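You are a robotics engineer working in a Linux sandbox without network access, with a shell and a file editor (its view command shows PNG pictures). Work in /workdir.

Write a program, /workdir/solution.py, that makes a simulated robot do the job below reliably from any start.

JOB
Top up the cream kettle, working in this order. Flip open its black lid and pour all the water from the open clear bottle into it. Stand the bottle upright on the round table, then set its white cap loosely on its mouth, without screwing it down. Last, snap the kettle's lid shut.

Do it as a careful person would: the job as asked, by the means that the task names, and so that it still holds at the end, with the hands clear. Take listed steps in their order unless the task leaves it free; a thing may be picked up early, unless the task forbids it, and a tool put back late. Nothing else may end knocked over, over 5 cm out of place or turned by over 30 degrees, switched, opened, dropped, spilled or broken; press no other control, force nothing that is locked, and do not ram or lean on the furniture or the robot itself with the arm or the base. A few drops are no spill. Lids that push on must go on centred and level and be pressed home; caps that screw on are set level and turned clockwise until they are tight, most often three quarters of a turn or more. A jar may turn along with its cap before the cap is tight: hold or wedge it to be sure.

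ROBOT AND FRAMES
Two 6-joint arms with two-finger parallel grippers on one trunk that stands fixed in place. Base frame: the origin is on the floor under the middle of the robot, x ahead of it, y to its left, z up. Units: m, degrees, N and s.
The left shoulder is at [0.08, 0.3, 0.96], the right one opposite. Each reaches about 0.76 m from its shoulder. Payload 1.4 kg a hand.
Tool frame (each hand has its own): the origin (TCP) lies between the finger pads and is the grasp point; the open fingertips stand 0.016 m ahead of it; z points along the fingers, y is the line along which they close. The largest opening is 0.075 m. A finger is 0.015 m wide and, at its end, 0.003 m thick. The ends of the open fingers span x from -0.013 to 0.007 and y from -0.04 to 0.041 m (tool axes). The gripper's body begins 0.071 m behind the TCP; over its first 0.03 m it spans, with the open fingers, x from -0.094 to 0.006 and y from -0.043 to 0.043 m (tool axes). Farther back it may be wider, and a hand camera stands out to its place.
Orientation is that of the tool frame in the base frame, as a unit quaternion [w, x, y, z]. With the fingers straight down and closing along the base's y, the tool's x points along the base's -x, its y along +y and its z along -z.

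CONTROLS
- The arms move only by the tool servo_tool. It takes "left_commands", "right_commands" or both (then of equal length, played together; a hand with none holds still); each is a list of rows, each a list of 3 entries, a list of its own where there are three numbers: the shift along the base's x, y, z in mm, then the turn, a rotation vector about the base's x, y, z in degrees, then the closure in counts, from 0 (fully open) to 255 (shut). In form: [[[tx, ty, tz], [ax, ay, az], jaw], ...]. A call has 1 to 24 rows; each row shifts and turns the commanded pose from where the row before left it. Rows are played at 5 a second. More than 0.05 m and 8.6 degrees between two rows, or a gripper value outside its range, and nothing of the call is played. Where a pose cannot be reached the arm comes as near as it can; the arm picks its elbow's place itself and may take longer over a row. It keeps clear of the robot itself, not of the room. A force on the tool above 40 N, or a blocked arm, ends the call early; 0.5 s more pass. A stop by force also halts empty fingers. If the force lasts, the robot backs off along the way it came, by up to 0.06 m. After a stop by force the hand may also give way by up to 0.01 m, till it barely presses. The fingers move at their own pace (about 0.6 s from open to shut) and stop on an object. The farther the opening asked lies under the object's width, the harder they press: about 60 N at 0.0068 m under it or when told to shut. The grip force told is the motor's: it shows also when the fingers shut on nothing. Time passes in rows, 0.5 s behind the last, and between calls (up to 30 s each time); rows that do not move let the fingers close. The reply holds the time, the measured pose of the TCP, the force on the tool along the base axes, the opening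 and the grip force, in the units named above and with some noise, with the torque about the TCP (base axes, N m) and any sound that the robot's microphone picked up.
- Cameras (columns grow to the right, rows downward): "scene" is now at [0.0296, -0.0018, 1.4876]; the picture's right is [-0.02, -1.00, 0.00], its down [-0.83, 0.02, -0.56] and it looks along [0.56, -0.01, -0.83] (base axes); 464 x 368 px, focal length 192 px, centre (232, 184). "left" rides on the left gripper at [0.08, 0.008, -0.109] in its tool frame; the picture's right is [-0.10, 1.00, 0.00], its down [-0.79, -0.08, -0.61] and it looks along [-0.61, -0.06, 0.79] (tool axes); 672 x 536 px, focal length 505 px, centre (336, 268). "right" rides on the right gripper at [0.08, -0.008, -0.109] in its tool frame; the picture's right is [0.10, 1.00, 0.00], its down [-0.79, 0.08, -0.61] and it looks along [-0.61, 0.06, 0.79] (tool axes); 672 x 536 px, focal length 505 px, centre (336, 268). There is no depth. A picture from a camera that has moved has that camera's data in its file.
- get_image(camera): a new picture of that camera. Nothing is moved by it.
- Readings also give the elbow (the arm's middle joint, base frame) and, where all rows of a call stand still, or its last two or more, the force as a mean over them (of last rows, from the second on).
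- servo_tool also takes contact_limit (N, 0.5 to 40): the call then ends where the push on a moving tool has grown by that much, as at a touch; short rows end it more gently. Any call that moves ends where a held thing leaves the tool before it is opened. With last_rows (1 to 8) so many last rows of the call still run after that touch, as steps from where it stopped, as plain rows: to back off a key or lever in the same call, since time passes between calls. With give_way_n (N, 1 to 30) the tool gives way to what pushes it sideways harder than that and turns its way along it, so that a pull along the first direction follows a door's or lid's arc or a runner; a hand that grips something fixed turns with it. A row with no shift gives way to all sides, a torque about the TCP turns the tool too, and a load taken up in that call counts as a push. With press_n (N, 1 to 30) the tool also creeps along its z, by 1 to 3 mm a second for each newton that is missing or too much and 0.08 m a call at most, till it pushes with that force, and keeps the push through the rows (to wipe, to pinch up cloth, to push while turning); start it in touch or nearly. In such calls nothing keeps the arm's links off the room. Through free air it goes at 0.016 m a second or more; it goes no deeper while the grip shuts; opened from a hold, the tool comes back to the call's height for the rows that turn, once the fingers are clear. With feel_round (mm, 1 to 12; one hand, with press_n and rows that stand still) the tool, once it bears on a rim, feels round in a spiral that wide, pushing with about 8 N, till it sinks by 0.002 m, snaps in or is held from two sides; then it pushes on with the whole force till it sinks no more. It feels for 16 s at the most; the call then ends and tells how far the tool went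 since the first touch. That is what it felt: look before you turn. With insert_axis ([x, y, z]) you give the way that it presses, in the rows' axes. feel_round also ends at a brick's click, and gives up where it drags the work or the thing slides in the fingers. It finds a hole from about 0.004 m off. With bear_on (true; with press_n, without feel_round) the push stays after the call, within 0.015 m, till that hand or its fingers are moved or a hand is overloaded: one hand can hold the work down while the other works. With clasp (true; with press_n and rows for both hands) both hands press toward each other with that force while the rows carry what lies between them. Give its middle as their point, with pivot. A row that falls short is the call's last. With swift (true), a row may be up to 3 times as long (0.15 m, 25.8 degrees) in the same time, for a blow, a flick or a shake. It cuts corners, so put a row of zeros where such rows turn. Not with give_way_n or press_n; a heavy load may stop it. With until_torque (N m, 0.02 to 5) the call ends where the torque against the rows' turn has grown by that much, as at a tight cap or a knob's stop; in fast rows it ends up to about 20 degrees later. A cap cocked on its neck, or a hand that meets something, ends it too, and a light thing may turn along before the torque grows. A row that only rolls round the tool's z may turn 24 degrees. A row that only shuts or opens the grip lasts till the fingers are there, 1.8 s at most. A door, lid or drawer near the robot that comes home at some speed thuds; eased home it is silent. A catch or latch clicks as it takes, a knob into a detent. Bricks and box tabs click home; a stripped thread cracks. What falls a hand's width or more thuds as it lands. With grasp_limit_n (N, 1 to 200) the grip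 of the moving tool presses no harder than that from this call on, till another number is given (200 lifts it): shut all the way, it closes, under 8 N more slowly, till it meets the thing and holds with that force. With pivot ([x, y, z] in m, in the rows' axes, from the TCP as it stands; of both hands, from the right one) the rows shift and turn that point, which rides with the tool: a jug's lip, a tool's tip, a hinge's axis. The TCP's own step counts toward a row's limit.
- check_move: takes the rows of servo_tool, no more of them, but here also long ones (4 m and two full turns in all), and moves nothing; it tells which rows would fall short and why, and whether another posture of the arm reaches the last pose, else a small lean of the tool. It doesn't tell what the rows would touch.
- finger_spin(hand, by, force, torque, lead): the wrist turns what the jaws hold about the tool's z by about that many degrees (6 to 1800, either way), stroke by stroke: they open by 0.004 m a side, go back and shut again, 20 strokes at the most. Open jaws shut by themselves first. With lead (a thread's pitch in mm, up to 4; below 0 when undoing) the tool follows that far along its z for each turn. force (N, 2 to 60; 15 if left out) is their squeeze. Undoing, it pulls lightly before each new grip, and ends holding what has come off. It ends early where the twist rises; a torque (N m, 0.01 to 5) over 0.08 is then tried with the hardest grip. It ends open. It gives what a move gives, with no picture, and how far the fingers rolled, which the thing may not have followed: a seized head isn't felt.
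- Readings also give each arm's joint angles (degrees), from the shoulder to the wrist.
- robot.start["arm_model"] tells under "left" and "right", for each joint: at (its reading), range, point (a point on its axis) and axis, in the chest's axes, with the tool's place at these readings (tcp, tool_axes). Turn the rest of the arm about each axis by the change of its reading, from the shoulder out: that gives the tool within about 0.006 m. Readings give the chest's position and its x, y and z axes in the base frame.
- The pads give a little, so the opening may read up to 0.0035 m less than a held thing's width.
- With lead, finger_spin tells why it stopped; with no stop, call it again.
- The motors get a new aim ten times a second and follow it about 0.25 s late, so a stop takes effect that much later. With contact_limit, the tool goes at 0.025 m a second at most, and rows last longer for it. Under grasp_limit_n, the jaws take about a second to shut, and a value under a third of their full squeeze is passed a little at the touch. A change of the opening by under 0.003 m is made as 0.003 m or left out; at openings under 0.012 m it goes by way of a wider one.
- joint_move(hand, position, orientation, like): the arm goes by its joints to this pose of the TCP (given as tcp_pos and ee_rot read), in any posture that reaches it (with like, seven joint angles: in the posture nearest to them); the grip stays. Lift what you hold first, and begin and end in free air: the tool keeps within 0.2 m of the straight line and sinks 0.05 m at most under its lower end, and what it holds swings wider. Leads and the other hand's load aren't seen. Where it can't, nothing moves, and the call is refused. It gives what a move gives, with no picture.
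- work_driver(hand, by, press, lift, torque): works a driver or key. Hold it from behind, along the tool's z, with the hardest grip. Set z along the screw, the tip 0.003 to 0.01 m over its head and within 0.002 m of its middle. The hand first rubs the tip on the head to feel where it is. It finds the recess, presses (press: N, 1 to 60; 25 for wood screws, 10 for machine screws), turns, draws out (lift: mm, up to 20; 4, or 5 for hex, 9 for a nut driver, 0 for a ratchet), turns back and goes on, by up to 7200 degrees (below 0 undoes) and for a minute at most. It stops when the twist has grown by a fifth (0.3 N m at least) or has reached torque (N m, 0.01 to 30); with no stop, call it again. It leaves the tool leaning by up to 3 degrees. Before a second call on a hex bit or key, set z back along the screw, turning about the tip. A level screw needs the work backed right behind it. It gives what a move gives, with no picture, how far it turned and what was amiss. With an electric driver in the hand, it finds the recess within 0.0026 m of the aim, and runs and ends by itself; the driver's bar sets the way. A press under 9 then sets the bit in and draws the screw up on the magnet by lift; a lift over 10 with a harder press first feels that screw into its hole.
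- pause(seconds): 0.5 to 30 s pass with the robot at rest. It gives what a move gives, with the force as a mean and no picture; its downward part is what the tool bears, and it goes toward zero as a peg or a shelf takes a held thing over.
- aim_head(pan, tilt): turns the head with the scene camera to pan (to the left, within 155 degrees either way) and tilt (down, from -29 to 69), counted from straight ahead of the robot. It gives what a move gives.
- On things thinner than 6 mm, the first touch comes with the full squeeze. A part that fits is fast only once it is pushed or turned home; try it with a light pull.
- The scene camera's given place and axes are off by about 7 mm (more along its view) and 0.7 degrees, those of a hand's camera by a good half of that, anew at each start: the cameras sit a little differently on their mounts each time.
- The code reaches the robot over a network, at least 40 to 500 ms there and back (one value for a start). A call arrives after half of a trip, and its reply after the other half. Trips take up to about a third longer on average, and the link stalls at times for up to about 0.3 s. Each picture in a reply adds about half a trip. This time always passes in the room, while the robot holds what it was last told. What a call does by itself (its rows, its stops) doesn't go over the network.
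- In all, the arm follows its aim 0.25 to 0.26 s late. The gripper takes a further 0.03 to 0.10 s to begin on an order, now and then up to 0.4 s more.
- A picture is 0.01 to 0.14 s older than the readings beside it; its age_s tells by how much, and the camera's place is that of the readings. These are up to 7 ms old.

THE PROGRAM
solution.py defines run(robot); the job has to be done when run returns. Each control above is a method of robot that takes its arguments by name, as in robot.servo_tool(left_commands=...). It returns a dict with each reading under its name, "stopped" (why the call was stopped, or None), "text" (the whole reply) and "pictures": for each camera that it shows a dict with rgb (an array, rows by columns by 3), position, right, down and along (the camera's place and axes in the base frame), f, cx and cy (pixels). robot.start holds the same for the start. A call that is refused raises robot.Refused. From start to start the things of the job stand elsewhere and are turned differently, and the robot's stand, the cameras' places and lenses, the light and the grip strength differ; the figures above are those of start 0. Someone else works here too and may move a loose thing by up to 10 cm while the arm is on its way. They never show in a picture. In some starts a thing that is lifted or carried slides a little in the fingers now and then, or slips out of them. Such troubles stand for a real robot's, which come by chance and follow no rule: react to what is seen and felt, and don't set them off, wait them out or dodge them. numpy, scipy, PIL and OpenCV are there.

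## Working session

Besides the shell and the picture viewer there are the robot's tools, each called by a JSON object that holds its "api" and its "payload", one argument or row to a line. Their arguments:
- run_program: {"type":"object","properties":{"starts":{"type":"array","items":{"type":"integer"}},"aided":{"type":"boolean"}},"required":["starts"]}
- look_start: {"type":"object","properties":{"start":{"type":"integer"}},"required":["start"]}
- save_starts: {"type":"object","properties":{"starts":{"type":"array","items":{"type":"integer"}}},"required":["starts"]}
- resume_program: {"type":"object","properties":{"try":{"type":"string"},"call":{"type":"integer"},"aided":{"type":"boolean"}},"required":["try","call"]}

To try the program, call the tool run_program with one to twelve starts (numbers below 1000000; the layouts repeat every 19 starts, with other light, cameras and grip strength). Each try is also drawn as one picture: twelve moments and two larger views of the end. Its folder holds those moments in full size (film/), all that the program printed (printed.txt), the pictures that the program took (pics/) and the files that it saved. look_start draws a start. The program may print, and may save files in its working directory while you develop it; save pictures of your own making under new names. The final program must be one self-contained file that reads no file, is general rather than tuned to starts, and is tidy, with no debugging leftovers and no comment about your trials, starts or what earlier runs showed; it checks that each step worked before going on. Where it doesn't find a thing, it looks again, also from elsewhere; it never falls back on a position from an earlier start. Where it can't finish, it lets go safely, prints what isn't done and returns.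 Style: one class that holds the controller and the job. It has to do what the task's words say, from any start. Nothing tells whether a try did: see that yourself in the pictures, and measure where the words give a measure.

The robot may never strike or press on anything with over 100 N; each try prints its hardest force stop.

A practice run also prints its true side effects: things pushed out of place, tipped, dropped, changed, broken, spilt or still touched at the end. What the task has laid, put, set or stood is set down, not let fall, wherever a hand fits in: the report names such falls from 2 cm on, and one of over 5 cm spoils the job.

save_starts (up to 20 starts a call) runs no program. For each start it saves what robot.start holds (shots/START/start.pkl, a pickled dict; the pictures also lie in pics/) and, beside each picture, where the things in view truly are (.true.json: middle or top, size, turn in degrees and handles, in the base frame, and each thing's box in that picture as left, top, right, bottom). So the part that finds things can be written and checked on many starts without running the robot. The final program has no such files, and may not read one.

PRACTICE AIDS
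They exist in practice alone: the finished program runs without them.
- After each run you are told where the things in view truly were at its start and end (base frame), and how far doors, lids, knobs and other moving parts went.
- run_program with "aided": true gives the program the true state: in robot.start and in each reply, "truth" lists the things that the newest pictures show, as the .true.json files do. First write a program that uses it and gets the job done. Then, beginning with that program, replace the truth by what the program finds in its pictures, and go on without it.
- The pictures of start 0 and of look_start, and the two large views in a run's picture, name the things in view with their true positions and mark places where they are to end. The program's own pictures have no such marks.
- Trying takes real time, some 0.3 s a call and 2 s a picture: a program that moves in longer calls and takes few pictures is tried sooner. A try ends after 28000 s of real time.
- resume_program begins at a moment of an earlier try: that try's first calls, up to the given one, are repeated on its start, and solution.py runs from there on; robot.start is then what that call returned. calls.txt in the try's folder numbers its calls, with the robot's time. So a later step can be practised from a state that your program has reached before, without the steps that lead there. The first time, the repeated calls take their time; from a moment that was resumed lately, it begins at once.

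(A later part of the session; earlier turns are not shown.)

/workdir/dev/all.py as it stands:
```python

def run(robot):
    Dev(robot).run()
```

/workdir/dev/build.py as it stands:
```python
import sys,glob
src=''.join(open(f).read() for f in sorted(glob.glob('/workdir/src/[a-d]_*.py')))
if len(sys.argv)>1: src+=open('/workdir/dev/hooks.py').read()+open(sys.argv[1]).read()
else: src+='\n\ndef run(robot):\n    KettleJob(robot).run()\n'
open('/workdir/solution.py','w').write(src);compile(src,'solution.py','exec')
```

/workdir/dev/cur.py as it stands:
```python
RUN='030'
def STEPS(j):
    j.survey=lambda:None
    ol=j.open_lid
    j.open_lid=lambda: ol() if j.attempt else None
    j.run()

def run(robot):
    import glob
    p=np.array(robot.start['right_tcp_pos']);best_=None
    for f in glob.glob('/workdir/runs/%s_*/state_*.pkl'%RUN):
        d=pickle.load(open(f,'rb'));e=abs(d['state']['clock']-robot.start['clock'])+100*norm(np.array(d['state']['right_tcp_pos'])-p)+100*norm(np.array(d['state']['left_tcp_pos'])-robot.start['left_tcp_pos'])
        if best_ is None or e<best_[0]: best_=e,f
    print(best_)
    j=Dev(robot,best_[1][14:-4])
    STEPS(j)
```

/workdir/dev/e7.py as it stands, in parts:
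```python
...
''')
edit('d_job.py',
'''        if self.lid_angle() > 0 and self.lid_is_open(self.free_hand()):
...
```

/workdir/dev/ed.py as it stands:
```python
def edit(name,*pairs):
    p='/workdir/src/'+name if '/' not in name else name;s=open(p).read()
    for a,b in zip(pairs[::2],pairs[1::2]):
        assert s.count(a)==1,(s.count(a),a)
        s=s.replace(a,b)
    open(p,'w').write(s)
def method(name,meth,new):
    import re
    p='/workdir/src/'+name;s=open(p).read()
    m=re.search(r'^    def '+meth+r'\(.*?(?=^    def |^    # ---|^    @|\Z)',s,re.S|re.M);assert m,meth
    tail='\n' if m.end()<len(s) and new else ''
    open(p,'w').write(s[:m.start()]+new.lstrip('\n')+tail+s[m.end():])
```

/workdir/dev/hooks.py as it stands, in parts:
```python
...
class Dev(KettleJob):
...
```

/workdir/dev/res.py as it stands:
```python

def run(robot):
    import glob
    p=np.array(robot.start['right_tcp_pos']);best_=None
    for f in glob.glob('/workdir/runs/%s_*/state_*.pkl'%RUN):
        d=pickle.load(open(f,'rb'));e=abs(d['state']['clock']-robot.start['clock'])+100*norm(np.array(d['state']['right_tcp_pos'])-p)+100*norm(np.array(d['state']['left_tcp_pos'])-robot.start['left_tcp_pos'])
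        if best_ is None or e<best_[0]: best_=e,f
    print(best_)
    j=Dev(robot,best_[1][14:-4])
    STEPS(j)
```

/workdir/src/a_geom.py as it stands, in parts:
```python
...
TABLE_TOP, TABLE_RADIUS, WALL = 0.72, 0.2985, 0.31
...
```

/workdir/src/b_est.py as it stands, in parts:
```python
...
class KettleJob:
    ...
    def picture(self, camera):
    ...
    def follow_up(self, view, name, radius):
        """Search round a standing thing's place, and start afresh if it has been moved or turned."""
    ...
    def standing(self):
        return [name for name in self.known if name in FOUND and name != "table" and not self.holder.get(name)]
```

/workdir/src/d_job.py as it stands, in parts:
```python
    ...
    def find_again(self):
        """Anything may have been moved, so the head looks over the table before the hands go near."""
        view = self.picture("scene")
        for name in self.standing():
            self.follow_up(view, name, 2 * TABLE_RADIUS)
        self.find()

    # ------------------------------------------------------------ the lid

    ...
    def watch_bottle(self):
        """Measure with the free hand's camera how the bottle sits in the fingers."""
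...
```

{"api": "resume_program", "payload": {
  "try": "030_start38",
  "call": 63,
  "aided": true
}}

```text
start 38: the program crashed; ended at 135 s after 4 calls; force stops 0; side effects: berry squeeze is still touched; picture: runs/038_start38/film.png
truly, at the start (base frame, m): kettle lid middle [0.533, 0.156, 0.919], turned to -0.0 degrees (shut 0.0, open 82.0); berry squeeze bottle middle [0.57, -0.023, 0.807], turned -56.0 degrees; kettle middle [0.56, 0.148, 0.818], turned -14.0 degrees; second bistro table top top [0.58, -0.05, 0.72], turned 0.0 degrees; berry squeeze bottle cap middle [0.42, -0.086, 0.745], turned 0.0 degrees; kettle switch middle [0.56, 0.049, 0.742], turned to -0.0 degrees (shut 0.0, open 14.0)
truly, at the end (base frame, m): kettle lid middle [0.582, 0.143, 0.976], turned to 82.0 degrees (shut 0.0, open 82.0); berry squeeze bottle middle [0.466, 0.022, 0.916], turned -18.0 degrees; kettle middle [0.56, 0.148, 0.818], turned -14.0 degrees; berry squeeze bottle cap middle [0.42, -0.086, 0.745], turned 0.0 degrees
truly, parts that move: kettle lid turns from 0 (shut) to 82 (open) degrees: -0 at the start, -0 to 82 on the way, 82 at the end; kettle switch turns from 0 (shut) to 14 (open) degrees: -0 at the start, -0 to -0 on the way, -0 at the end
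0355989), '/workdir/runs/030_start38/state_bring_to_kettle63.pkl')
Traceback (most recent call last):
  File "solution.py", line 1738, in run
    STEPS(j)
    ~~~~~^^^
  File "solution.py", line 1728, in STEPS
    j.run()
    ~~~~~^^
  File "solution.py", line 1611, in run
    step()
    ~~~~^^
  File "solution.py", line 1695, in f
    try: r=getattr(KettleJob,name)(s,*a,**k)
           ~~~~~~~~~~~~~~~~~~~~~~~^^^^^^^^^^
  File "solution.py", line 1499, in pour
    tipped = self.tip_bottle(self.bring_to_kettle())
                             ~~~~~~~~~~~~~~~~~~~~^^
  File "solution.py", line 1695, in f
    try: r=getattr(KettleJob,name)(s,*a,**k)
           ~~~~~~~~~~~~~~~~~~~~~~~^^^^^^^^^^
  File "solution.py", line 1461, in bring_to_kettle
    self.watch_bottle()
    ~~~~~~~~~~~~~~~~~^^
  File "solution.py", line 1710, in _wb
    a=s.mean['bottle'];KettleJob.watch_bottle(s);g=inv(s.mean['bottle']);s.say('   hold change',untwist(inv(a)@s.mean['bottle'])*[1000,1000,1000,57.3,57.3,57.3],'grasp',g[:3,3],'tilt',lean(s.pose('bottle')),s.robot.truth.get('berry squeeze bottle',{}).get('tilt'))
                       ~~~~~~~~~~~~~~~~~~~~~~^^^
  File "solution.py", line 1441, in watch_bottle
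    seen = self.look_at(watcher, "bottle", point, 0.3 + 0.06 * attempt, 12 * attempt)
  File "solution.py", line 1058, in look_at
    return self.look(hand, name, radius).get(name, 0) > FOUND[name] - 0.05
           ~~~~~~~~~^^^^^^^^^^^^^^^^^^^^
  File "solution.py", line 1679, in look
    b=s.frames();r=super().look(camera,*a,**k);P=s.frames();tr=truth_of(s.robot.truth.values())
                   ~~~~~~~~~~~~^^^^^^^^^^^^^^^
  File "solution.py", line 800, in look
    view = self.view = self.picture(camera)
                       ~~~~~~~~~~~~^^^^^^^^
  File "solution.py", line 1671, in picture
    pickle.dump((s.dump(),camera,s.robot.pic,list(s.robot.truth.values())),open(f'snap_{s.robot.n:03d}.pkl','wb'))
                 ~~~~~~^^
  File "solution.py", line 1664, in dump
    def dump(s): return pickle.loads(pickle.dumps({k:v for k,v in s.__dict__.items() if k not in('robot','snaps')}))
                                     ~~~~~~~~~~~~^^^^^^^^^^^^^^^^^^^^^^^^^^^^^^^^^^^^^^^^^^^^^^^^^^^^^^^^^^^^^^^^^^
AttributeError: Can't get local object 'STEPS.<locals>.<lambda>'
```

```bash
cd /workdir/dev; cat > r2.py <<'EOF'
RUN='030'
def STEPS(j):
    Dev.survey=lambda s:None
    ol=Dev.open_lid
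    Dev.open_lid=lambda s: ol(s) if s.attempt else None
    j.run()
EOF
cat r2.py res.py > cur.py; python3 build.py cur.py
```

```text
(no output)
```

{"api": "resume_program", "payload": {
  "try": "030_start38",
  "call": 63,
  "aided": true
}}

```text
start 38: the program ran to its end; ended at 376 s after 136 calls; force stops 0; side effects: none; picture: runs/039_start38/film.png
truly, at the start (base frame, m): kettle lid middle [0.533, 0.156, 0.919], turned to -0.0 degrees (shut 0.0, open 82.0); berry squeeze bottle middle [0.57, -0.023, 0.807], turned -56.0 degrees; kettle middle [0.56, 0.148, 0.818], turned -14.0 degrees; second bistro table top top [0.58, -0.05, 0.72], turned 0.0 degrees; berry squeeze bottle cap middle [0.42, -0.086, 0.745], turned 0.0 degrees; kettle switch middle [0.56, 0.049, 0.742], turned to -0.0 degrees (shut 0.0, open 14.0)
truly, at the end (base frame, m): kettle lid middle [0.533, 0.156, 0.919], turned to -0.0 degrees (shut 0.0, open 82.0); berry squeeze bottle middle [0.567, -0.125, 0.807], turned -63.0 degrees; kettle middle [0.56, 0.148, 0.818], turned -14.0 degrees; second bistro table top top [0.58, -0.05, 0.72], turned 0.0 degrees; berry squeeze bottle cap middle [0.567, -0.125, 0.911], turned -11.0 degrees
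truly, parts that move: kettle lid turns from 0 (shut) to 82 (open) degrees: -0 at the start, -0 to 82 on the way, -0 at the end; kettle switch turns from 0 (shut) to 14 (open) degrees: -0 at the start, -0 to -0 on the way, 0 at the end
(np.float64(0.06316624790355989), '/workdir/runs/030_start38/state_bring_to_kettle63.pkl')
Trying to pour the water into the kettle: the bottle has turned in the fingers.
The kettle is topped up and shut, and the bottle stands on the table with its cap on.
```

```bash
cd /workdir/runs/039_start38; grep -v '^      lag' trace.txt | cut -c1-230 | sed -n 1,90p
```

```text
>> pour
>> bring_to_kettle
   pour_plan left 0.098 2.87 0.4s
#64 t129.9 servo_tool left n4 p[0.459 0.018 0.932] F[-1.1  3.  -2.6] T[-0.07  0.05 -0.03] w0.0601 g26.0   
>> weigh left
<< weigh 3.025367118416622 0.0s
   off before [-5.816 -2.262 -0.122  0.931  0.146 -0.517] base [ 2.107 -1.766  5.604]
#65 t131.2 servo_tool left n3 p[0.458 0.019 0.928] F[-0.2  0.8 -0.4] T[ 0.    0.19 -0.08] w0.0601 g26.0   
   off after [-1.762 -1.178  0.034  0.23   0.089 -0.123] base [ 0.828 -0.995  1.678]
#66 t135.2 servo_tool right n17 p[ 0.463 -0.143  0.949] F[ 0.5 -0.6  1.7] T[-0.04  0.07 -0.04] w0.0749 g0.1   
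#67 pic right
   look right ('bottle', 0.13) kettle:0.88 lid:0.95 bottle:0.68 | jump right 2.2/0.3 bottle 1.3/0.4 | err kettle[2. 2. 0.] bottle[3. 1. 0.] cap[3. 2. 0.] lid 82.0 82.0
#68 t140.3 servo_tool right n17 p[ 0.36  -0.379  1.087] F[ 2.8  0.  -1. ] T[-0.01 -0.08  0.05] w0.0749 g0.0   
   hold change [ 0.885  0.388  0.186  0.207 -0.356 -0.   ] grasp [-0.006  0.001  0.098] tilt 0.4046481782504822 1
#69 pic scene
   look scene ('kettle',) table:0.95 bottle:0.39 cap:0.36 kettle:0.75 lid:0.82 | jump | err kettle[2. 2. 0.] bottle[ 3.  1. -0.] cap[3. 1. 0.] lid 82.0 82.0
<< bring_to_kettle  62.4s
== bring_to_kettle69 after call 69
#70 t144.8 servo_tool left n16 p[0.475 0.057 0.935] F[ 1.7 -1.7 -6. ] T[ 0.09  0.01 -0.01] w0.0598 g26.0   
#71 t146.2 pause right n0 p[ 0.36  -0.379  1.087] F[ 0.6 -0.4 -2.5] T[-0.01 -0.09  0.08] w0.0749 g0.1   
>> weigh left
<< weigh 4.299072224051626 0.0s
#72 t148.0 servo_tool left n6 p[0.48  0.056 0.95 ] F[ 0.7 -0.4 -6.2] T[ 0.08 -0.08  0.  ] w0.0598 g26.2   
#73 t149.4 pause right n0 p[ 0.36  -0.379  1.088] F[ 0.7  1.3 -1.7] T[ 0.   -0.07  0.07] w0.0749 g0.0   
>> weigh left
<< weigh 4.252084793324932 0.0s
#74 t151.4 servo_tool left n5 p[0.481 0.06  0.955] F[ 1.2 -1.5 -4.4] T[ 0.14 -0.05 -0.04] w0.0572 g24.9   
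#75 t152.8 pause right n0 p[ 0.36  -0.379  1.088] F[ 0.2  1.2 -2. ] T[ 0.01 -0.05  0.05] w0.0749 g0.0   
>> weigh left
<< weigh 4.2267123581300785 0.0s
#76 t155.6 servo_tool left n11 p[0.461 0.016 0.936] F[-1.   2.   0.1] T[ 0.03  0.2  -0.07] w0.0572 g24.9   
!! pour Failure('the bottle has turned in the fingers')
>> withdraw
#77 t157.2 pause right n0 p[ 0.36  -0.379  1.088] F[ 0.9  0.6 -0.8] T[-0.02 -0.05  0.07] w0.0749 g0.0   
#78 t158.2 servo_tool right n2 p[ 0.36  -0.379  1.088] F[ 1.4 -0.5 -1.7] T[-0.01 -0.04  0.03] w0.0749 g0.0   
<< withdraw  13.3s
== withdraw78 after call 78
#79 pic scene
>> find
#80 t163.9 servo_tool right n17 p[ 0.56  -0.13   0.924] F[-1.5  0.1  0. ] T[-0.09  0.1  -0.04] w0.0749 g0.3   
#81 pic right
   look right ('kettle', 0.597) table:0.91 bottle:0.41 kettle:0.69 lid:0.70 | jump right 3.4/0.3 bottle 17.5/0.4 | err kettle[2. 2. 0.] bottle[-16.  -9.  15.] cap[6. 1. 0.] lid 82.0 82.0
#82 t167.6 servo_tool right n8 p[ 0.429 -0.185  0.924] F[5.5 0.8 1.1] T[-0.02  0.06  0.05] w0.0749 g0.1   
#83 pic right
   look right ('cap', 0.597) table:0.82 kettle:0.77 cap:0.60 | jump right 2.5/0.4 cap 2.4/0.0 | err kettle[2. 2. 0.] bottle[-16.  -9.  15.] cap[3. 1. 0.] lid 82.0 82.0
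<< find  58.4s
>> pour
>> bring_to_kettle
   pour_plan left 0.095 2.57 0.9s
#84 t171.4 servo_tool left n5 p[0.435 0.048 0.923] F[ 2.7 -2.9 -4.7] T[0.05 0.09 0.06] w0.0572 g30.3   
>> weigh left
<< weigh 3.871870794440489 0.0s
   off before [-2.511 -4.295  4.986  0.044 -0.21  -0.26 ] base [ 5.656 -4.095  0.923]
#85 t172.6 servo_tool left n3 p[0.432 0.052 0.922] F[ 4.3 -6.  -5.3] T[0.08 0.14 0.03] w0.0572 g29.5   
   off after [ 0.108 -0.554  2.188  0.326  0.054 -0.045] base [ 2.076 -0.482 -0.753]
#86 t174.4 servo_tool right n6 p[ 0.437 -0.097  0.985] F[-4.  -1.6 -2.2] T[-0.02 -0.06  0.01] w0.0749 g0.0   
#87 pic right
   look right ('bottle', 0.13) table:0.86 kettle:0.76 lid:0.76 bottle:0.70 | jump right 2.2/0.4 bottle 51.1/23.8 | err kettle[2. 1. 0.] bottle[39. -0. 17.] cap[3. 1. 0.] lid 82.0 82.0
#88 t182.2 servo_tool right n17 p[ 0.361 -0.379  1.091] F[ 4.2 -1.1  4.6] T[0.03 0.05 0.1 ] w0.0749 g0.0   
   hold change [ 49.872   0.557   0.052   0.331 -23.776   0.111] grasp [-0.007  0.001  0.107] tilt 23.68043241836175 24
#89 pic scene
   look scene ('kettle',) table:0.92 cap:0.46 kettle:0.61 lid:0.82 | jump | err kettle[2. 1. 0.] bottle[39.  0. 17.] cap[4. 1. 0.] lid 82.0 82.0
   pour_plan left 0.107 1.3 0.1s
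#90 t185.2 servo_tool left n8 p[0.481 0.014 0.943] F[-4.1  2.2 -4. ] T[ 0.02 -0.04  0.03] w0.0572 g29.8   
>> weigh left
<< weigh 2.4529494998472416 0.0s
   off before [-7.667 -2.148 -3.143  0.621 -1.531 -0.645] base [ 2.07  -2.675  7.863]
#91 t186.4 servo_tool left n3 p[0.48  0.016 0.936] F[-5.8  3.5 -2.9] T[-0.08 -0.05  0.  ] w0.0572 g29.5   
   off after [-1.919 -0.965  0.011  0.086 -0.08  -0.025] base [ 0.994 -1.237  1.447]
#92 pic scene
   look scene ('kettle',) table:0.96 cap:0.45 kettle:0.71 lid:0.89 | jump | err kettle[2. 1. 0.] bottle[ 6.  0. -3.] cap[4. 1. 0.] lid 82.0 82.0
<< bring_to_kettle  119.3s
== bring_to_kettle92 after call 92
#93 t191.0 servo_tool left n16 p[0.496 0.06  0.938] F[ 1.4 -1.3 -1.8] T[0.17 0.02 0.06] w0.0572 g29.6   
#94 t192.4 pause right n0 p[ 0.361 -0.379  1.091] F[0.9 0.1 1.3] T[0.04 0.01 0.06] w0.0749 g0.0   
>> weigh left
<< weigh 3.8587481137491775 0.0s
#95 t194.2 servo_tool left n6 p[0.497 0.063 0.952] F[ 1.3 -0.2 -4.6] T[ 0.15 -0.01  0.  ] w0.0572 g29.4   
#96 t195.6 pause right n0 p[ 0.361 -0.379  1.091] F[ 2.3 -0.5  0.9] T[-0.01 -0.02  0.03] w0.0749 g0.0   
>> weigh left
<< weigh 4.222994228296825 0.0s
#97 t197.4 servo_tool left n6 p[0.499 0.066 0.961] F[ 5.2 -1.6 -4. ] T[0.17 0.   0.  ] w0.0572 g29.4   
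#98 t198.7 pause right n0 p[ 0.361 -0.379  1.091] F[ 2.3 -0.5  0.8] T[0.02 0.03 0.07] w0.0749 g0.2   
>> weigh left
<< weigh 4.12326818888625 0.0s
#99 t200.5 servo_tool left n6 p[0.496 0.07  0.969] F[-4.1 -0.5 -5.2] T[ 0.14 -0.09  0.02] w0.0572 g29.7   
#100 t201.9 pause right n0 p[ 0.361 -0.379  1.091] F[1.5 0.4 0.9] T[-0.02 -0.03  0.04] w0.0749 g0.1   
>> weigh left
<< weigh 3.5845219776580026 0.0s
#101 t203.7 servo_tool left n6 p[0.491 0.071 0.973] F[-4.3  0.7 -3.7] T[ 0.16 -0.14  0.08] w0.0572 g29.4   
```

```bash
cd /workdir/dev; python3 - <<'EOF'
from ed import *
edit('d_job.py','''        view = self.picture("scene")
        for name in self.standing():
            self.follow_up(view, name, 2 * TABLE_RADIUS)
''','''        view = self.picture("scene")
        for name in self.standing():
            self.follow_up(view, name, 2 * TABLE_RADIUS)
        if self.holder["bottle"]:
            self.watch_bottle()
''')
EOF
python3 build.py all.py
```

```text
(no output)
```

{"api": "run_program", "payload": {
  "starts": [42,46,38,61,65,60,69,74],
  "aided": true
}}

```text
start 42: the program ran to its end; ended at 308 s after 161 calls; force stops 0; side effects: none; picture: runs/040_start42/film.png
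truly, at the start (base frame, m): kettle lid middle [0.476, 0.113, 0.919], turned to -0.0 degrees (shut 0.0, open 82.0); berry squeeze bottle middle [0.462, -0.149, 0.807], turned -76.0 degrees; kettle middle [0.462, 0.088, 0.818], turned -118.0 degrees; second bistro table top top [0.53, -0.05, 0.72], turned 0.0 degrees; berry squeeze bottle cap middle [0.37, -0.204, 0.745], turned 0.0 degrees; kettle switch middle [0.366, 0.112, 0.742], turned to -0.0 degrees (shut 0.0, open 14.0)
truly, at the end (base frame, m): kettle lid middle [0.476, 0.113, 0.919], turned to -0.0 degrees (shut 0.0, open 82.0); berry squeeze bottle middle [0.511, -0.096, 0.807], turned -44.0 degrees; kettle middle [0.462, 0.088, 0.818], turned -118.0 degrees; second bistro table top top [0.53, -0.05, 0.72], turned 0.0 degrees; berry squeeze bottle cap middle [0.511, -0.096, 0.911], turned 6.0 degrees; kettle switch middle [0.366, 0.112, 0.742], turned to 0.0 degrees (shut 0.0, open 14.0)
truly, parts that move: kettle lid turns from 0 (shut) to 82 (open) degrees: -0 at the start, -0 to 82 on the way, -0 at the end; kettle switch turns from 0 (shut) to 14 (open) degrees: -0 at the start, -0 to -0 on the way, 0 at the end
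The kettle is topped up and shut, and the bottle stands on the table with its cap on.

start 46: the program ran to its end; ended at 338 s after 180 calls; force stops 0; side effects: none; picture: runs/040_start46/film.png
truly, at the start (base frame, m): kettle lid middle [0.685, 0.154, 0.919], turned to -0.0 degrees (shut 0.0, open 82.0); berry squeeze bottle middle [0.528, 0.024, 0.807], turned 24.0 degrees; kettle middle [0.684, 0.126, 0.818], turned -92.0 degrees; second bistro table top top [0.53, 0.05, 0.72], turned 0.0 degrees; berry squeeze bottle cap middle [0.475, -0.07, 0.745], turned 0.0 degrees; kettle switch middle [0.586, 0.106, 0.742], turned to -0.0 degrees (shut 0.0, open 14.0)
truly, at the end (base frame, m): kettle lid middle [0.685, 0.153, 0.919], turned to -0.0 degrees (shut 0.0, open 82.0); berry squeeze bottle middle [0.43, 0.1, 0.807], turned 20.0 degrees; kettle middle [0.684, 0.126, 0.818], turned -92.0 degrees; second bistro table top top [0.53, 0.05, 0.72], turned 0.0 degrees; berry squeeze bottle cap middle [0.43, 0.1, 0.911], turned 14.0 degrees
truly, parts that move: kettle lid turns from 0 (shut) to 82 (open) degrees: -0 at the start, -0 to 82 on the way, -0 at the end; kettle switch turns from 0 (shut) to 14 (open) degrees: -0 at the start, -0 to -0 on the way, 0 at the end
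The kettle is topped up and shut, and the bottle stands on the table with its cap on.

start 38: the program ran to its end; ended at 398 s after 204 calls; force stops 0; side effects: none; picture: runs/040_start38/film.png
truly, at the start (base frame, m): kettle lid middle [0.533, 0.156, 0.919], turned to -0.0 degrees (shut 0.0, open 82.0); berry squeeze bottle middle [0.57, -0.023, 0.807], turned -56.0 degrees; kettle middle [0.56, 0.148, 0.818], turned -14.0 degrees; second bistro table top top [0.58, -0.05, 0.72], turned 0.0 degrees; berry squeeze bottle cap middle [0.42, -0.086, 0.745], turned 0.0 degrees; kettle switch middle [0.56, 0.049, 0.742], turned to -0.0 degrees (shut 0.0, open 14.0)
truly, at the end (base frame, m): kettle lid middle [0.525, 0.16, 0.919], turned to -0.0 degrees (shut 0.0, open 82.0); berry squeeze bottle middle [0.563, -0.186, 0.807], turned -101.0 degrees; kettle middle [0.55, 0.149, 0.818], turned -22.0 degrees; second bistro table top top [0.58, -0.05, 0.72], turned 0.0 degrees; berry squeeze bottle cap middle [0.563, -0.186, 0.911], turned -14.0 degrees
truly, parts that move: kettle lid turns from 0 (shut) to 82 (open) degrees: -0 at the start, -0 to 82 on the way, -0 at the end; kettle switch turns from 0 (shut) to 14 (open) degrees: -0 at the start, -0 to -0 on the way, 0 at the end
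Trying to pour the water into the kettle: the left hand was stopped (stopped in row 6 (left hand): the held thing left the tool; the commanded pose is now the measured one).
The kettle is topped up and shut, and the bottle stands on the table with its cap on.

start 61: the program ran to its end; ended at 366 s after 159 calls; force stops 0; side effects: none; picture: runs/040_start61/film.png
truly, at the start (base frame, m): kettle lid middle [0.476, 0.113, 0.919], turned to -0.0 degrees (shut 0.0, open 82.0); berry squeeze bottle middle [0.462, -0.149, 0.807], turned -76.0 degrees; kettle middle [0.462, 0.088, 0.818], turned -118.0 degrees; second bistro table top top [0.53, -0.05, 0.72], turned 0.0 degrees; berry squeeze bottle cap middle [0.37, -0.204, 0.745], turned 0.0 degrees; kettle switch middle [0.366, 0.112, 0.742], turned to -0.0 degrees (shut 0.0, open 14.0)
truly, at the end (base frame, m): kettle lid middle [0.476, 0.112, 0.919], turned to -0.0 degrees (shut 0.0, open 82.0); berry squeeze bottle middle [0.51, -0.095, 0.807], turned -49.0 degrees; kettle middle [0.463, 0.088, 0.818], turned -117.0 degrees; second bistro table top top [0.53, -0.05, 0.72], turned 0.0 degrees; berry squeeze bottle cap middle [0.51, -0.095, 0.911], turned 8.0 degrees; kettle switch middle [0.366, 0.11, 0.742], turned to 0.0 degrees (shut 0.0, open 14.0)
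truly, parts that move: kettle lid turns from 0 (shut) to 82 (open) degrees: -0 at the start, -0 to 82 on the way, -0 at the end; kettle switch turns from 0 (shut) to 14 (open) degrees: -0 at the start, -0 to -0 on the way, 0 at the end
The kettle is topped up and shut, and the bottle stands on the table with its cap on.

start 65: the program ran to its end; ended at 304 s after 168 calls; force stops 0; side effects: none; picture: runs/040_start65/film.png
truly, at the start (base frame, m): kettle lid middle [0.685, 0.154, 0.919], turned to -0.0 degrees (shut 0.0, open 82.0); berry squeeze bottle middle [0.528, 0.024, 0.807], turned 24.0 degrees; kettle middle [0.684, 0.126, 0.818], turned -92.0 degrees; second bistro table top top [0.53, 0.05, 0.72], turned 0.0 degrees; berry squeeze bottle cap middle [0.475, -0.07, 0.745], turned 0.0 degrees; kettle switch middle [0.586, 0.106, 0.742], turned to -0.0 degrees (shut 0.0, open 14.0)
truly, at the end (base frame, m): kettle lid middle [0.685, 0.153, 0.919], turned to -0.0 degrees (shut 0.0, open 82.0); berry squeeze bottle middle [0.431, 0.218, 0.807], turned 23.0 degrees; kettle middle [0.684, 0.125, 0.818], turned -92.0 degrees; second bistro table top top [0.53, 0.05, 0.72], turned 0.0 degrees; berry squeeze bottle cap middle [0.431, 0.218, 0.911], turned 29.0 degrees
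truly, parts that move: kettle lid turns from 0 (shut) to 82 (open) degrees: -0 at the start, -0 to 82 on the way, -0 at the end; kettle switch turns from 0 (shut) to 14 (open) degrees: -0 at the start, -0 to -0 on the way, 0 at the end
The kettle is topped up and shut, and the bottle stands on the table with its cap on.

start 60: the program ran to its end; ended at 300 s after 160 calls; force stops 0; side effects: none; picture: runs/040_start60/film.png
truly, at the start (base frame, m): kettle lid middle [0.676, 0.083, 0.919], turned to -0.0 degrees (shut 0.0, open 82.0); berry squeeze bottle middle [0.714, -0.067, 0.807], turned -17.0 degrees; kettle middle [0.671, 0.111, 0.818], turned 101.0 degrees; second bistro table top top [0.58, 0.0, 0.72], turned 0.0 degrees; berry squeeze bottle cap middle [0.572, -0.12, 0.745], turned 0.0 degrees
truly, at the end (base frame, m): kettle lid middle [0.676, 0.085, 0.919], turned to -0.0 degrees (shut 0.0, open 82.0); berry squeeze bottle middle [0.477, 0.017, 0.807], turned 21.0 degrees; kettle middle [0.671, 0.112, 0.818], turned 103.0 degrees; berry squeeze bottle cap middle [0.477, 0.017, 0.911], turned 18.0 degrees
truly, parts that move: kettle lid turns from 0 (shut) to 82 (open) degrees: -0 at the start, -0 to 82 on the way, -0 at the end; kettle switch turns from 0 (shut) to 14 (open) degrees: -0 at the start, -0 to -0 on the way, 0 at the end
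The kettle is topped up and shut, and the bottle stands on the table with its cap on.

start 69: the program ran to its end; ended at 379 s after 174 calls; force stops 0; side effects: none; picture: runs/040_start69/film.png
truly, at the start (base frame, m): kettle lid middle [0.602, 0.181, 0.919], turned to -0.0 degrees (shut 0.0, open 82.0); berry squeeze bottle middle [0.728, -0.192, 0.807], turned 76.0 degrees; kettle middle [0.625, 0.164, 0.818], turned -34.0 degrees; second bistro table top top [0.58, 0.0, 0.72], turned 0.0 degrees; berry squeeze bottle cap middle [0.526, -0.12, 0.745], turned 0.0 degrees; kettle switch middle [0.591, 0.071, 0.742], turned to -0.0 degrees (shut 0.0, open 14.0)
truly, at the end (base frame, m): kettle lid middle [0.603, 0.179, 0.919], turned to -0.0 degrees (shut 0.0, open 82.0); berry squeeze bottle middle [0.416, 0.075, 0.807], turned 143.0 degrees; kettle middle [0.626, 0.163, 0.818], turned -33.0 degrees; second bistro table top top [0.58, 0.0, 0.72], turned 0.0 degrees; berry squeeze bottle cap middle [0.416, 0.075, 0.911], turned 25.0 degrees
truly, parts that move: kettle lid turns from 0 (shut) to 82 (open) degrees: -0 at the start, -0 to 82 on the way, -0 at the end; kettle switch turns from 0 (shut) to 14 (open) degrees: -0 at the start, -0 to -0 on the way, 0 at the end
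The kettle is topped up and shut, and the bottle stands on the table with its cap on.

start 74: the program ran to its end; ended at 337 s after 162 calls; force stops 0; side effects: none; picture: runs/040_start74/film.png
truly, at the start (base frame, m): kettle lid middle [0.554, 0.084, 0.919], turned to -0.0 degrees (shut 0.0, open 82.0); berry squeeze bottle middle [0.721, -0.138, 0.807], turned 152.0 degrees; kettle middle [0.555, 0.056, 0.818], turned -86.0 degrees; second bistro table top top [0.53, 0.0, 0.72], turned 0.0 degrees; berry squeeze bottle cap middle [0.496, -0.12, 0.745], turned 0.0 degrees; kettle switch middle [0.46, 0.026, 0.742], turned to -0.0 degrees (shut 0.0, open 14.0)
truly, at the end (base frame, m): kettle lid middle [0.556, 0.08, 0.919], turned to -0.0 degrees (shut 0.0, open 82.0); berry squeeze bottle middle [0.367, 0.078, 0.807], turned -149.0 degrees; kettle middle [0.555, 0.052, 0.818], turned -90.0 degrees; second bistro table top top [0.53, 0.0, 0.72], turned 0.0 degrees; berry squeeze bottle cap middle [0.367, 0.078, 0.911], turned 24.0 degrees
truly, parts that move: kettle lid turns from 0 (shut) to 82 (open) degrees: -0 at the start, -0 to 82 on the way, -0 at the end; kettle switch turns from 0 (shut) to 14 (open) degrees: -0 at the start, -0 to -0 on the way, 0 at the end
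The kettle is topped up and shut, and the bottle stands on the table with its cap on.
```

```bash
cd /workdir/runs/040_start38; grep -n '>> pick_bottle' trace.txt; awk '/>> pick_bottle/{f=1} f' trace.txt | cut -c1-240 | sed -n 1,110p
```

```text
73:>> pick_bottle
142:>> pick_bottle
>> pick_bottle
#43 t90.3 servo_tool right n14 p[ 0.361 -0.384  1.098] F[4.  0.1 3.3] T[-0.03 -0.05 -0.01] w0.0749 g0.1   
   pour_plan left 0.125 2.85 0.4s
   pour_plan left 0.111 2.86 0.4s
   pour_plan left 0.096 2.78 0.3s
   pour_plan right 0.125 2.25 1.1s
   pour_plan right 0.111 2.28 1.1s
   pour_plan right 0.096 1.85 0.9s
#44 t97.6 servo_tool left n13 p[0.473 0.036 0.978] F[ 0.4 -0.2  0.9] T[ 0.07  0.12 -0.01] w0.0749 g0.0   
#45 pic left
   look left ('bottle', 0.13) table:0.75 kettle:0.71 lid:0.92 bottle:0.73 | jump left 2.3/0.4 table 1.4/0.0 kettle 1.4/0.0 bottle 1.4/0.0 cap 1.2/0.0 lid 1.4/0.0 | err kettle[2. 3. 0.] bottle[2. 4. 0.] cap[3. 2. 0.] lid 82.0 82.0
#46 t100.9 servo_tool left n10 p[0.49  0.009 0.849] F[ 1.2 -0.8  4. ] T[0.06 0.1  0.05] w0.0749 g0.0   
#47 pic left
   look left ('bottle',) kettle:0.82 bottle:0.50 | jump left 2.0/0.4 | err kettle[1. 3. 0.] bottle[2. 4. 0.] cap[3. 2. 0.] lid 82.0 82.0
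#48 t103.2 servo_tool left n6 p[ 0.52  -0.007  0.841] F[-3.8  2.4  2.2] T[-0.09 -0.04  0.06] w0.0749 g0.1   
   off before [-6.04  -1.198 -3.341  0.318 -0.691 -0.42 ] base [-1.991 -0.491  6.699]
#49 t104.4 servo_tool left n3 p[ 0.522 -0.007  0.835] F[-2.4  2.3  2.2] T[-0.03 -0.02  0.  ] w0.0749 g0.0   
   off after [-1.007 -0.536 -0.018 -0.078 -0.32  -0.054] base [ 0.026 -0.589  0.977]
#50 pic left
   look left ('bottle',) bottle:0.55 | jump left 3.4/0.1 | err kettle[1. 3. 0.] bottle[2. 4. 0.] cap[3. 2. 0.] lid 82.0 82.0
#51 t106.9 servo_tool left n7 p[ 0.567 -0.025  0.822] F[-3.   2.2  2.5] T[-0.05 -0.07  0.04] w0.0749 g0.0   
   off before [-0.974 -1.65   0.036 -0.326 -0.456  0.013] base [-0.35  -1.638  0.932]
   off after [-0.974 -1.65   0.036 -0.326 -0.456  0.013] base [-0.35  -1.638  0.932]
#52 t108.5 servo_tool left n2 p[ 0.568 -0.024  0.821] F[-3.6  1.4  2.1] T[-0.04 -0.04 -0.03] w0.0601 g28.4   
#53 t109.4 servo_tool left n2 p[ 0.568 -0.023  0.821] F[-4.4  2.   2.7] T[-0.04  0.    0.02] w0.0598 g58.5   
#54 t112.4 servo_tool left n12 p[ 0.566 -0.021  0.861] F[-0.8  0.1 -6.4] T[-0.04 -0.12 -0.01] w0.0598 g58.7   
      lag 51.6 mm 7.6 deg [-14.343   8.971 -48.791] q [-36.  42. 102. -45.  12.   5.] dq [-0.1  2.2  1.6  3.7 -0.2 -0.1]
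#55 t116.2 servo_tool right n15 p[ 0.542 -0.154  0.946] F[-13.8  -2.2  -4.5] T[-0.04 -0.02 -0.06] w0.0749 g0.0   
#56 pic right
   look right ('bottle', 0.13) table:0.85 kettle:0.89 lid:0.69 bottle:0.76 | jump right 4.8/0.4 bottle 3.0/0.1 | err kettle[1. 2. 0.] bottle[0. 5. 3.] cap[3. 1. 0.] lid 82.0 82.0
#57 t120.8 servo_tool right n15 p[ 0.36  -0.375  1.093] F[2.8 0.4 3.1] T[0.03 0.01 0.06] w0.0749 g0.1   
   hold change [ 0.933 -0.518 -1.813 -0.052 -0.11   0.   ] grasp [-0.003  0.     0.097] tilt 2.3676051101059006 2
<< pick_bottle  182.7s
== pick_bottle57 after call 57
>> bring_to_kettle
   pour_plan left 0.097 2.84 0.3s
#58 t123.2 servo_tool left n9 p[ 0.536 -0.009  0.939] F[-0.2  0.1  0. ] T[ 0.03 -0.02  0.01] w0.0 g45.7 stopped in row 6 (left hand): the held thing left the tool; the commanded pose is now the measured one  stopped in row 6 (left hand): th
      lag 58.6 mm 12.4 deg [ 55.015 -17.994  -9.288] q [-49.  26. 113. -29.  53. -13.] dq [  6.5   7.2  -5.4  -9.2 -17.4   9.7]
!! bring_to_kettle Failure('the left hand was stopped (stopped in row 6 (left hand): the held thing left the tool; the commanded pose is now the measured one)')
!! pour Failure('the left hand was stopped (stopped in row 6 (left hand): the held thing left the tool; the commanded pose is now the measured one)')
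>> withdraw
#59 t124.8 pause right n0 p[ 0.36  -0.374  1.093] F[0.  0.5 0.7] T[ 0.01 -0.02  0.01] w0.0749 g0.0   
#60 t126.2 servo_tool left n2 p[ 0.536 -0.009  0.939] F[-0.5 -0.7 -0.3] T[ 0.    0.   -0.01] w0.0749 g0.1   
#61 t127.2 servo_tool right n2 p[ 0.36  -0.374  1.093] F[-0.3 -0.3  0.4] T[ 0.   -0.02  0.02] w0.0749 g0.0   
#62 t131.5 servo_tool left n18 p[0.363 0.379 1.094] F[-4.1 -1.9 -5.3] T[ 0.04 -0.1   0.01] w0.0749 g0.1   
<< withdraw  48.2s
== withdraw62 after call 62
#63 pic scene
>> find
#64 t135.7 servo_tool left n10 p[0.428 0.139 0.994] F[-3.9  2.6 -2.9] T[-0.01 -0.01 -0.07] w0.0749 g0.1   
#65 pic left
   look left ('kettle', 0.597) table:0.64 bottle:0.68 kettle:0.72 lid:0.76 | jump left 1.3/0.3 bottle 25.2/0.0 | err kettle[2. 2. 0.] bottle[1. 3. 0.] cap[3. 1. 0.] lid 82.0 82.0
#66 t138.9 servo_tool left n5 p[0.418 0.026 0.954] F[-6.9  6.3 -3.5] T[ 0.02  0.12 -0.02] w0.0749 g0.1   
#67 pic left
   look left ('bottle', 0.597) table:0.74 kettle:0.78 bottle:0.70 | jump left 1.2/0.3 | err kettle[1. 2. 0.] bottle[1. 3. 0.] cap[3. 1. 0.] lid 82.0 82.0
#68 t142.6 servo_tool left n13 p[0.366 0.378 1.1  ] F[ 1.8 -0.5  1.3] T[ 0.05 -0.04  0.07] w0.0749 g0.0   
#69 t145.6 servo_tool right n12 p[ 0.355 -0.187  0.916] F[ 2.2 -0.5  3.4] T[-0.06  0.1   0.01] w0.0749 g0.0   
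#70 pic right
   look right ('cap', 0.597) table:0.84 kettle:0.88 bottle:0.76 cap:0.54 | jump right 2.6/0.6 | err kettle[1. 3. 0.] bottle[2. 3. 0.] cap[3. 2. 0.] lid 82.0 82.0
<< find  72.1s
>> pour
>> open_lid
>> lid_is_open left
#71 t148.8 servo_tool left n9 p[0.414 0.142 1.055] F[1.2 1.5 0.8] T[-0.02  0.06 -0.06] w0.0749 g0.2   
#72 pic left
   look left ('kettle', 0.13) table:0.78 bottle:0.74 kettle:0.73 lid:0.89 | jump left 1.9/0.4 | err kettle[2. 2. 0.] bottle[2. 3. 0.] cap[3. 2. 0.] lid 82.0 82.0
<< lid_is_open True 17.7s
<< open_lid  17.7s
== open_lid72 after call 72
>> pick_bottle
#73 t152.6 servo_tool left n9 p[0.362 0.378 1.097] F[ 2.2 -1.   3. ] T[0.03 0.06 0.08] w0.0749 g0.1   
#74 t155.6 servo_tool right n12 p[ 0.364 -0.375  1.089] F[-1.9  1.3 -3.1] T[-0.02 -0.06  0.03] w0.0749 g0.0   
   pour_plan left 0.125 2.85 0.4s
   pour_plan left 0.111 2.84 0.4s
   pour_plan left 0.096 2.7 0.3s
   pour_plan right 0.125 2.38 1.0s
   pour_plan right 0.111 2.19 1.0s
   pour_plan right 0.096 1.76 0.9s
#75 t162.7 servo_tool left n13 p[0.45  0.018 0.978] F[-4.5  4.3 -1.6] T[-0.02  0.07 -0.06] w0.0749 g0.0   
#76 pic left
   look left ('bottle', 0.13) table:0.75 kettle:0.81 bottle:0.72 | jump | err kettle[2. 2. 0.] bottle[2. 3. 0.] cap[3. 2. 0.] lid 82.0 82.0
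#77 t166.2 servo_tool left n11 p[ 0.473 -0.002  0.855] F[-0.6 -1.   2.6] T[0.09 0.09 0.01] w0.0749 g0.1   
#78 pic left
   look left ('bottle',) kettle:0.96 bottle:0.58 | jump left 2.1/1.0 | err kettle[1. 2. 0.] bottle[2. 3. 0.] cap[3. 2. 0.] lid 82.0 82.0
#79 t168.6 servo_tool left n6 p[0.509 0.003 0.85 ] F[-5.2  3.8  4.7] T[-0.08 -0.04  0.06] w0.0749 g0.3   
   off before [-6.24  -0.33  -2.669  0.04  -0.614 -0.711] base [-1.775 -0.33   6.55 ]
#80 t169.8 servo_tool left n3 p[0.511 0.003 0.845] F[-3.6  1.7  1.7] T[-0.05 -0.05  0.03] w0.0749 g0.0   
   off after [-1.655 -0.342 -0.024 -0.135 -0.037 -0.327] base [ 0.206 -0.342  1.642]
#81 pic left
   look left ('bottle',) kettle:0.98 bottle:0.57 | jump left 2.2/0.1 | err kettle[1. 3. 0.] bottle[2. 3. 0.] cap[3. 2. 0.] lid 82.0 82.0
#82 t172.3 servo_tool left n7 p[0.559 0.004 0.836] F[-5.1  4.7  3.6] T[-0.09 -0.07  0.  ] w0.0749 g0.1   
   off before [-0.324  0.835 -2.082 -0.323 -0.145 -0.328] base [-2.017  0.835  0.61 ]
#83 t173.5 servo_tool left n3 p[0.562 0.003 0.836] F[-4.   2.4  1.8] T[-0.11 -0.09  0.04] w0.0749 g0.0   
   off after [-0.83  -0.552  1.186 -0.352 -0.062 -0.18 ] base [ 1.29  -0.552  0.657]
#84 t175.1 servo_tool left n2 p[0.563 0.003 0.835] F[-3.8  2.7  1.9] T[-0.07  0.09 -0.05] w0.0619 g29.9   
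#85 t176.1 servo_tool left n2 p[0.563 0.004 0.835] F[-2.6  1.8  2.2] T[-0.06  0.01  0.  ] w0.0616 g59.2   
#86 t178.9 servo_tool left n11 p[ 0.557 -0.001  0.852] F[  3.   -2.6 -12.6] T[-0.33 -0.23  0.  ] w0.0616 g59.6   
      lag 67.8 mm 9.8 deg [-16.014   1.601 -65.897] q [-41.  44. 102. -50.  39.   1.] dq [-0.2  4.   1.3  5.3 -2.3 -2. ]
#87 t182.5 servo_tool right n15 p[ 0.534 -0.152  0.883] F[ 1.9 -1.2 -0.6] T[-0.07  0.07  0.01] w0.0749 g0.1   
#88 pic right
   look right ('bottle', 0.13) table:0.87 kettle:0.68 lid:0.45 bottle:0.70 | jump right 4.1/0.5 bottle 3.7/0.7 | err kettle[4. 1. 0.] bottle[-5.  6.  5.] cap[3. 2. 0.] lid 82.0 81.8
#89 t187.0 servo_tool right n15 p[ 0.366 -0.374  1.091] F[ 4.2 -0.8  4.6] T[ 0.03 -0.05  0.05] w0.0749 g0.0   
   hold change [ 0.202 -0.919 -2.347  0.147  0.692 -0.   ] grasp [-0.003  0.001  0.113] tilt 6.600233887804955 7
<< pick_bottle  180.9s
== pick_bottle89 after call 89
>> bring_to_kettle
   pour_plan left 0.113 2.86 0.4s
#90 t189.6 servo_tool left n8 p[0.471 0.015 0.937] F[ 5.  -4.7 -5.7] T[-0.05  0.01 -0.1 ] w0.0616 g59.5   
      lag 22.7 mm 4.7 deg [ -1.145   0.643 -22.687] q [-52.  28. 112. -36.  66. -10.] dq [ 0.2  2.  -0.2  3.1 -1.3 -0.2]
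>> weigh left
```

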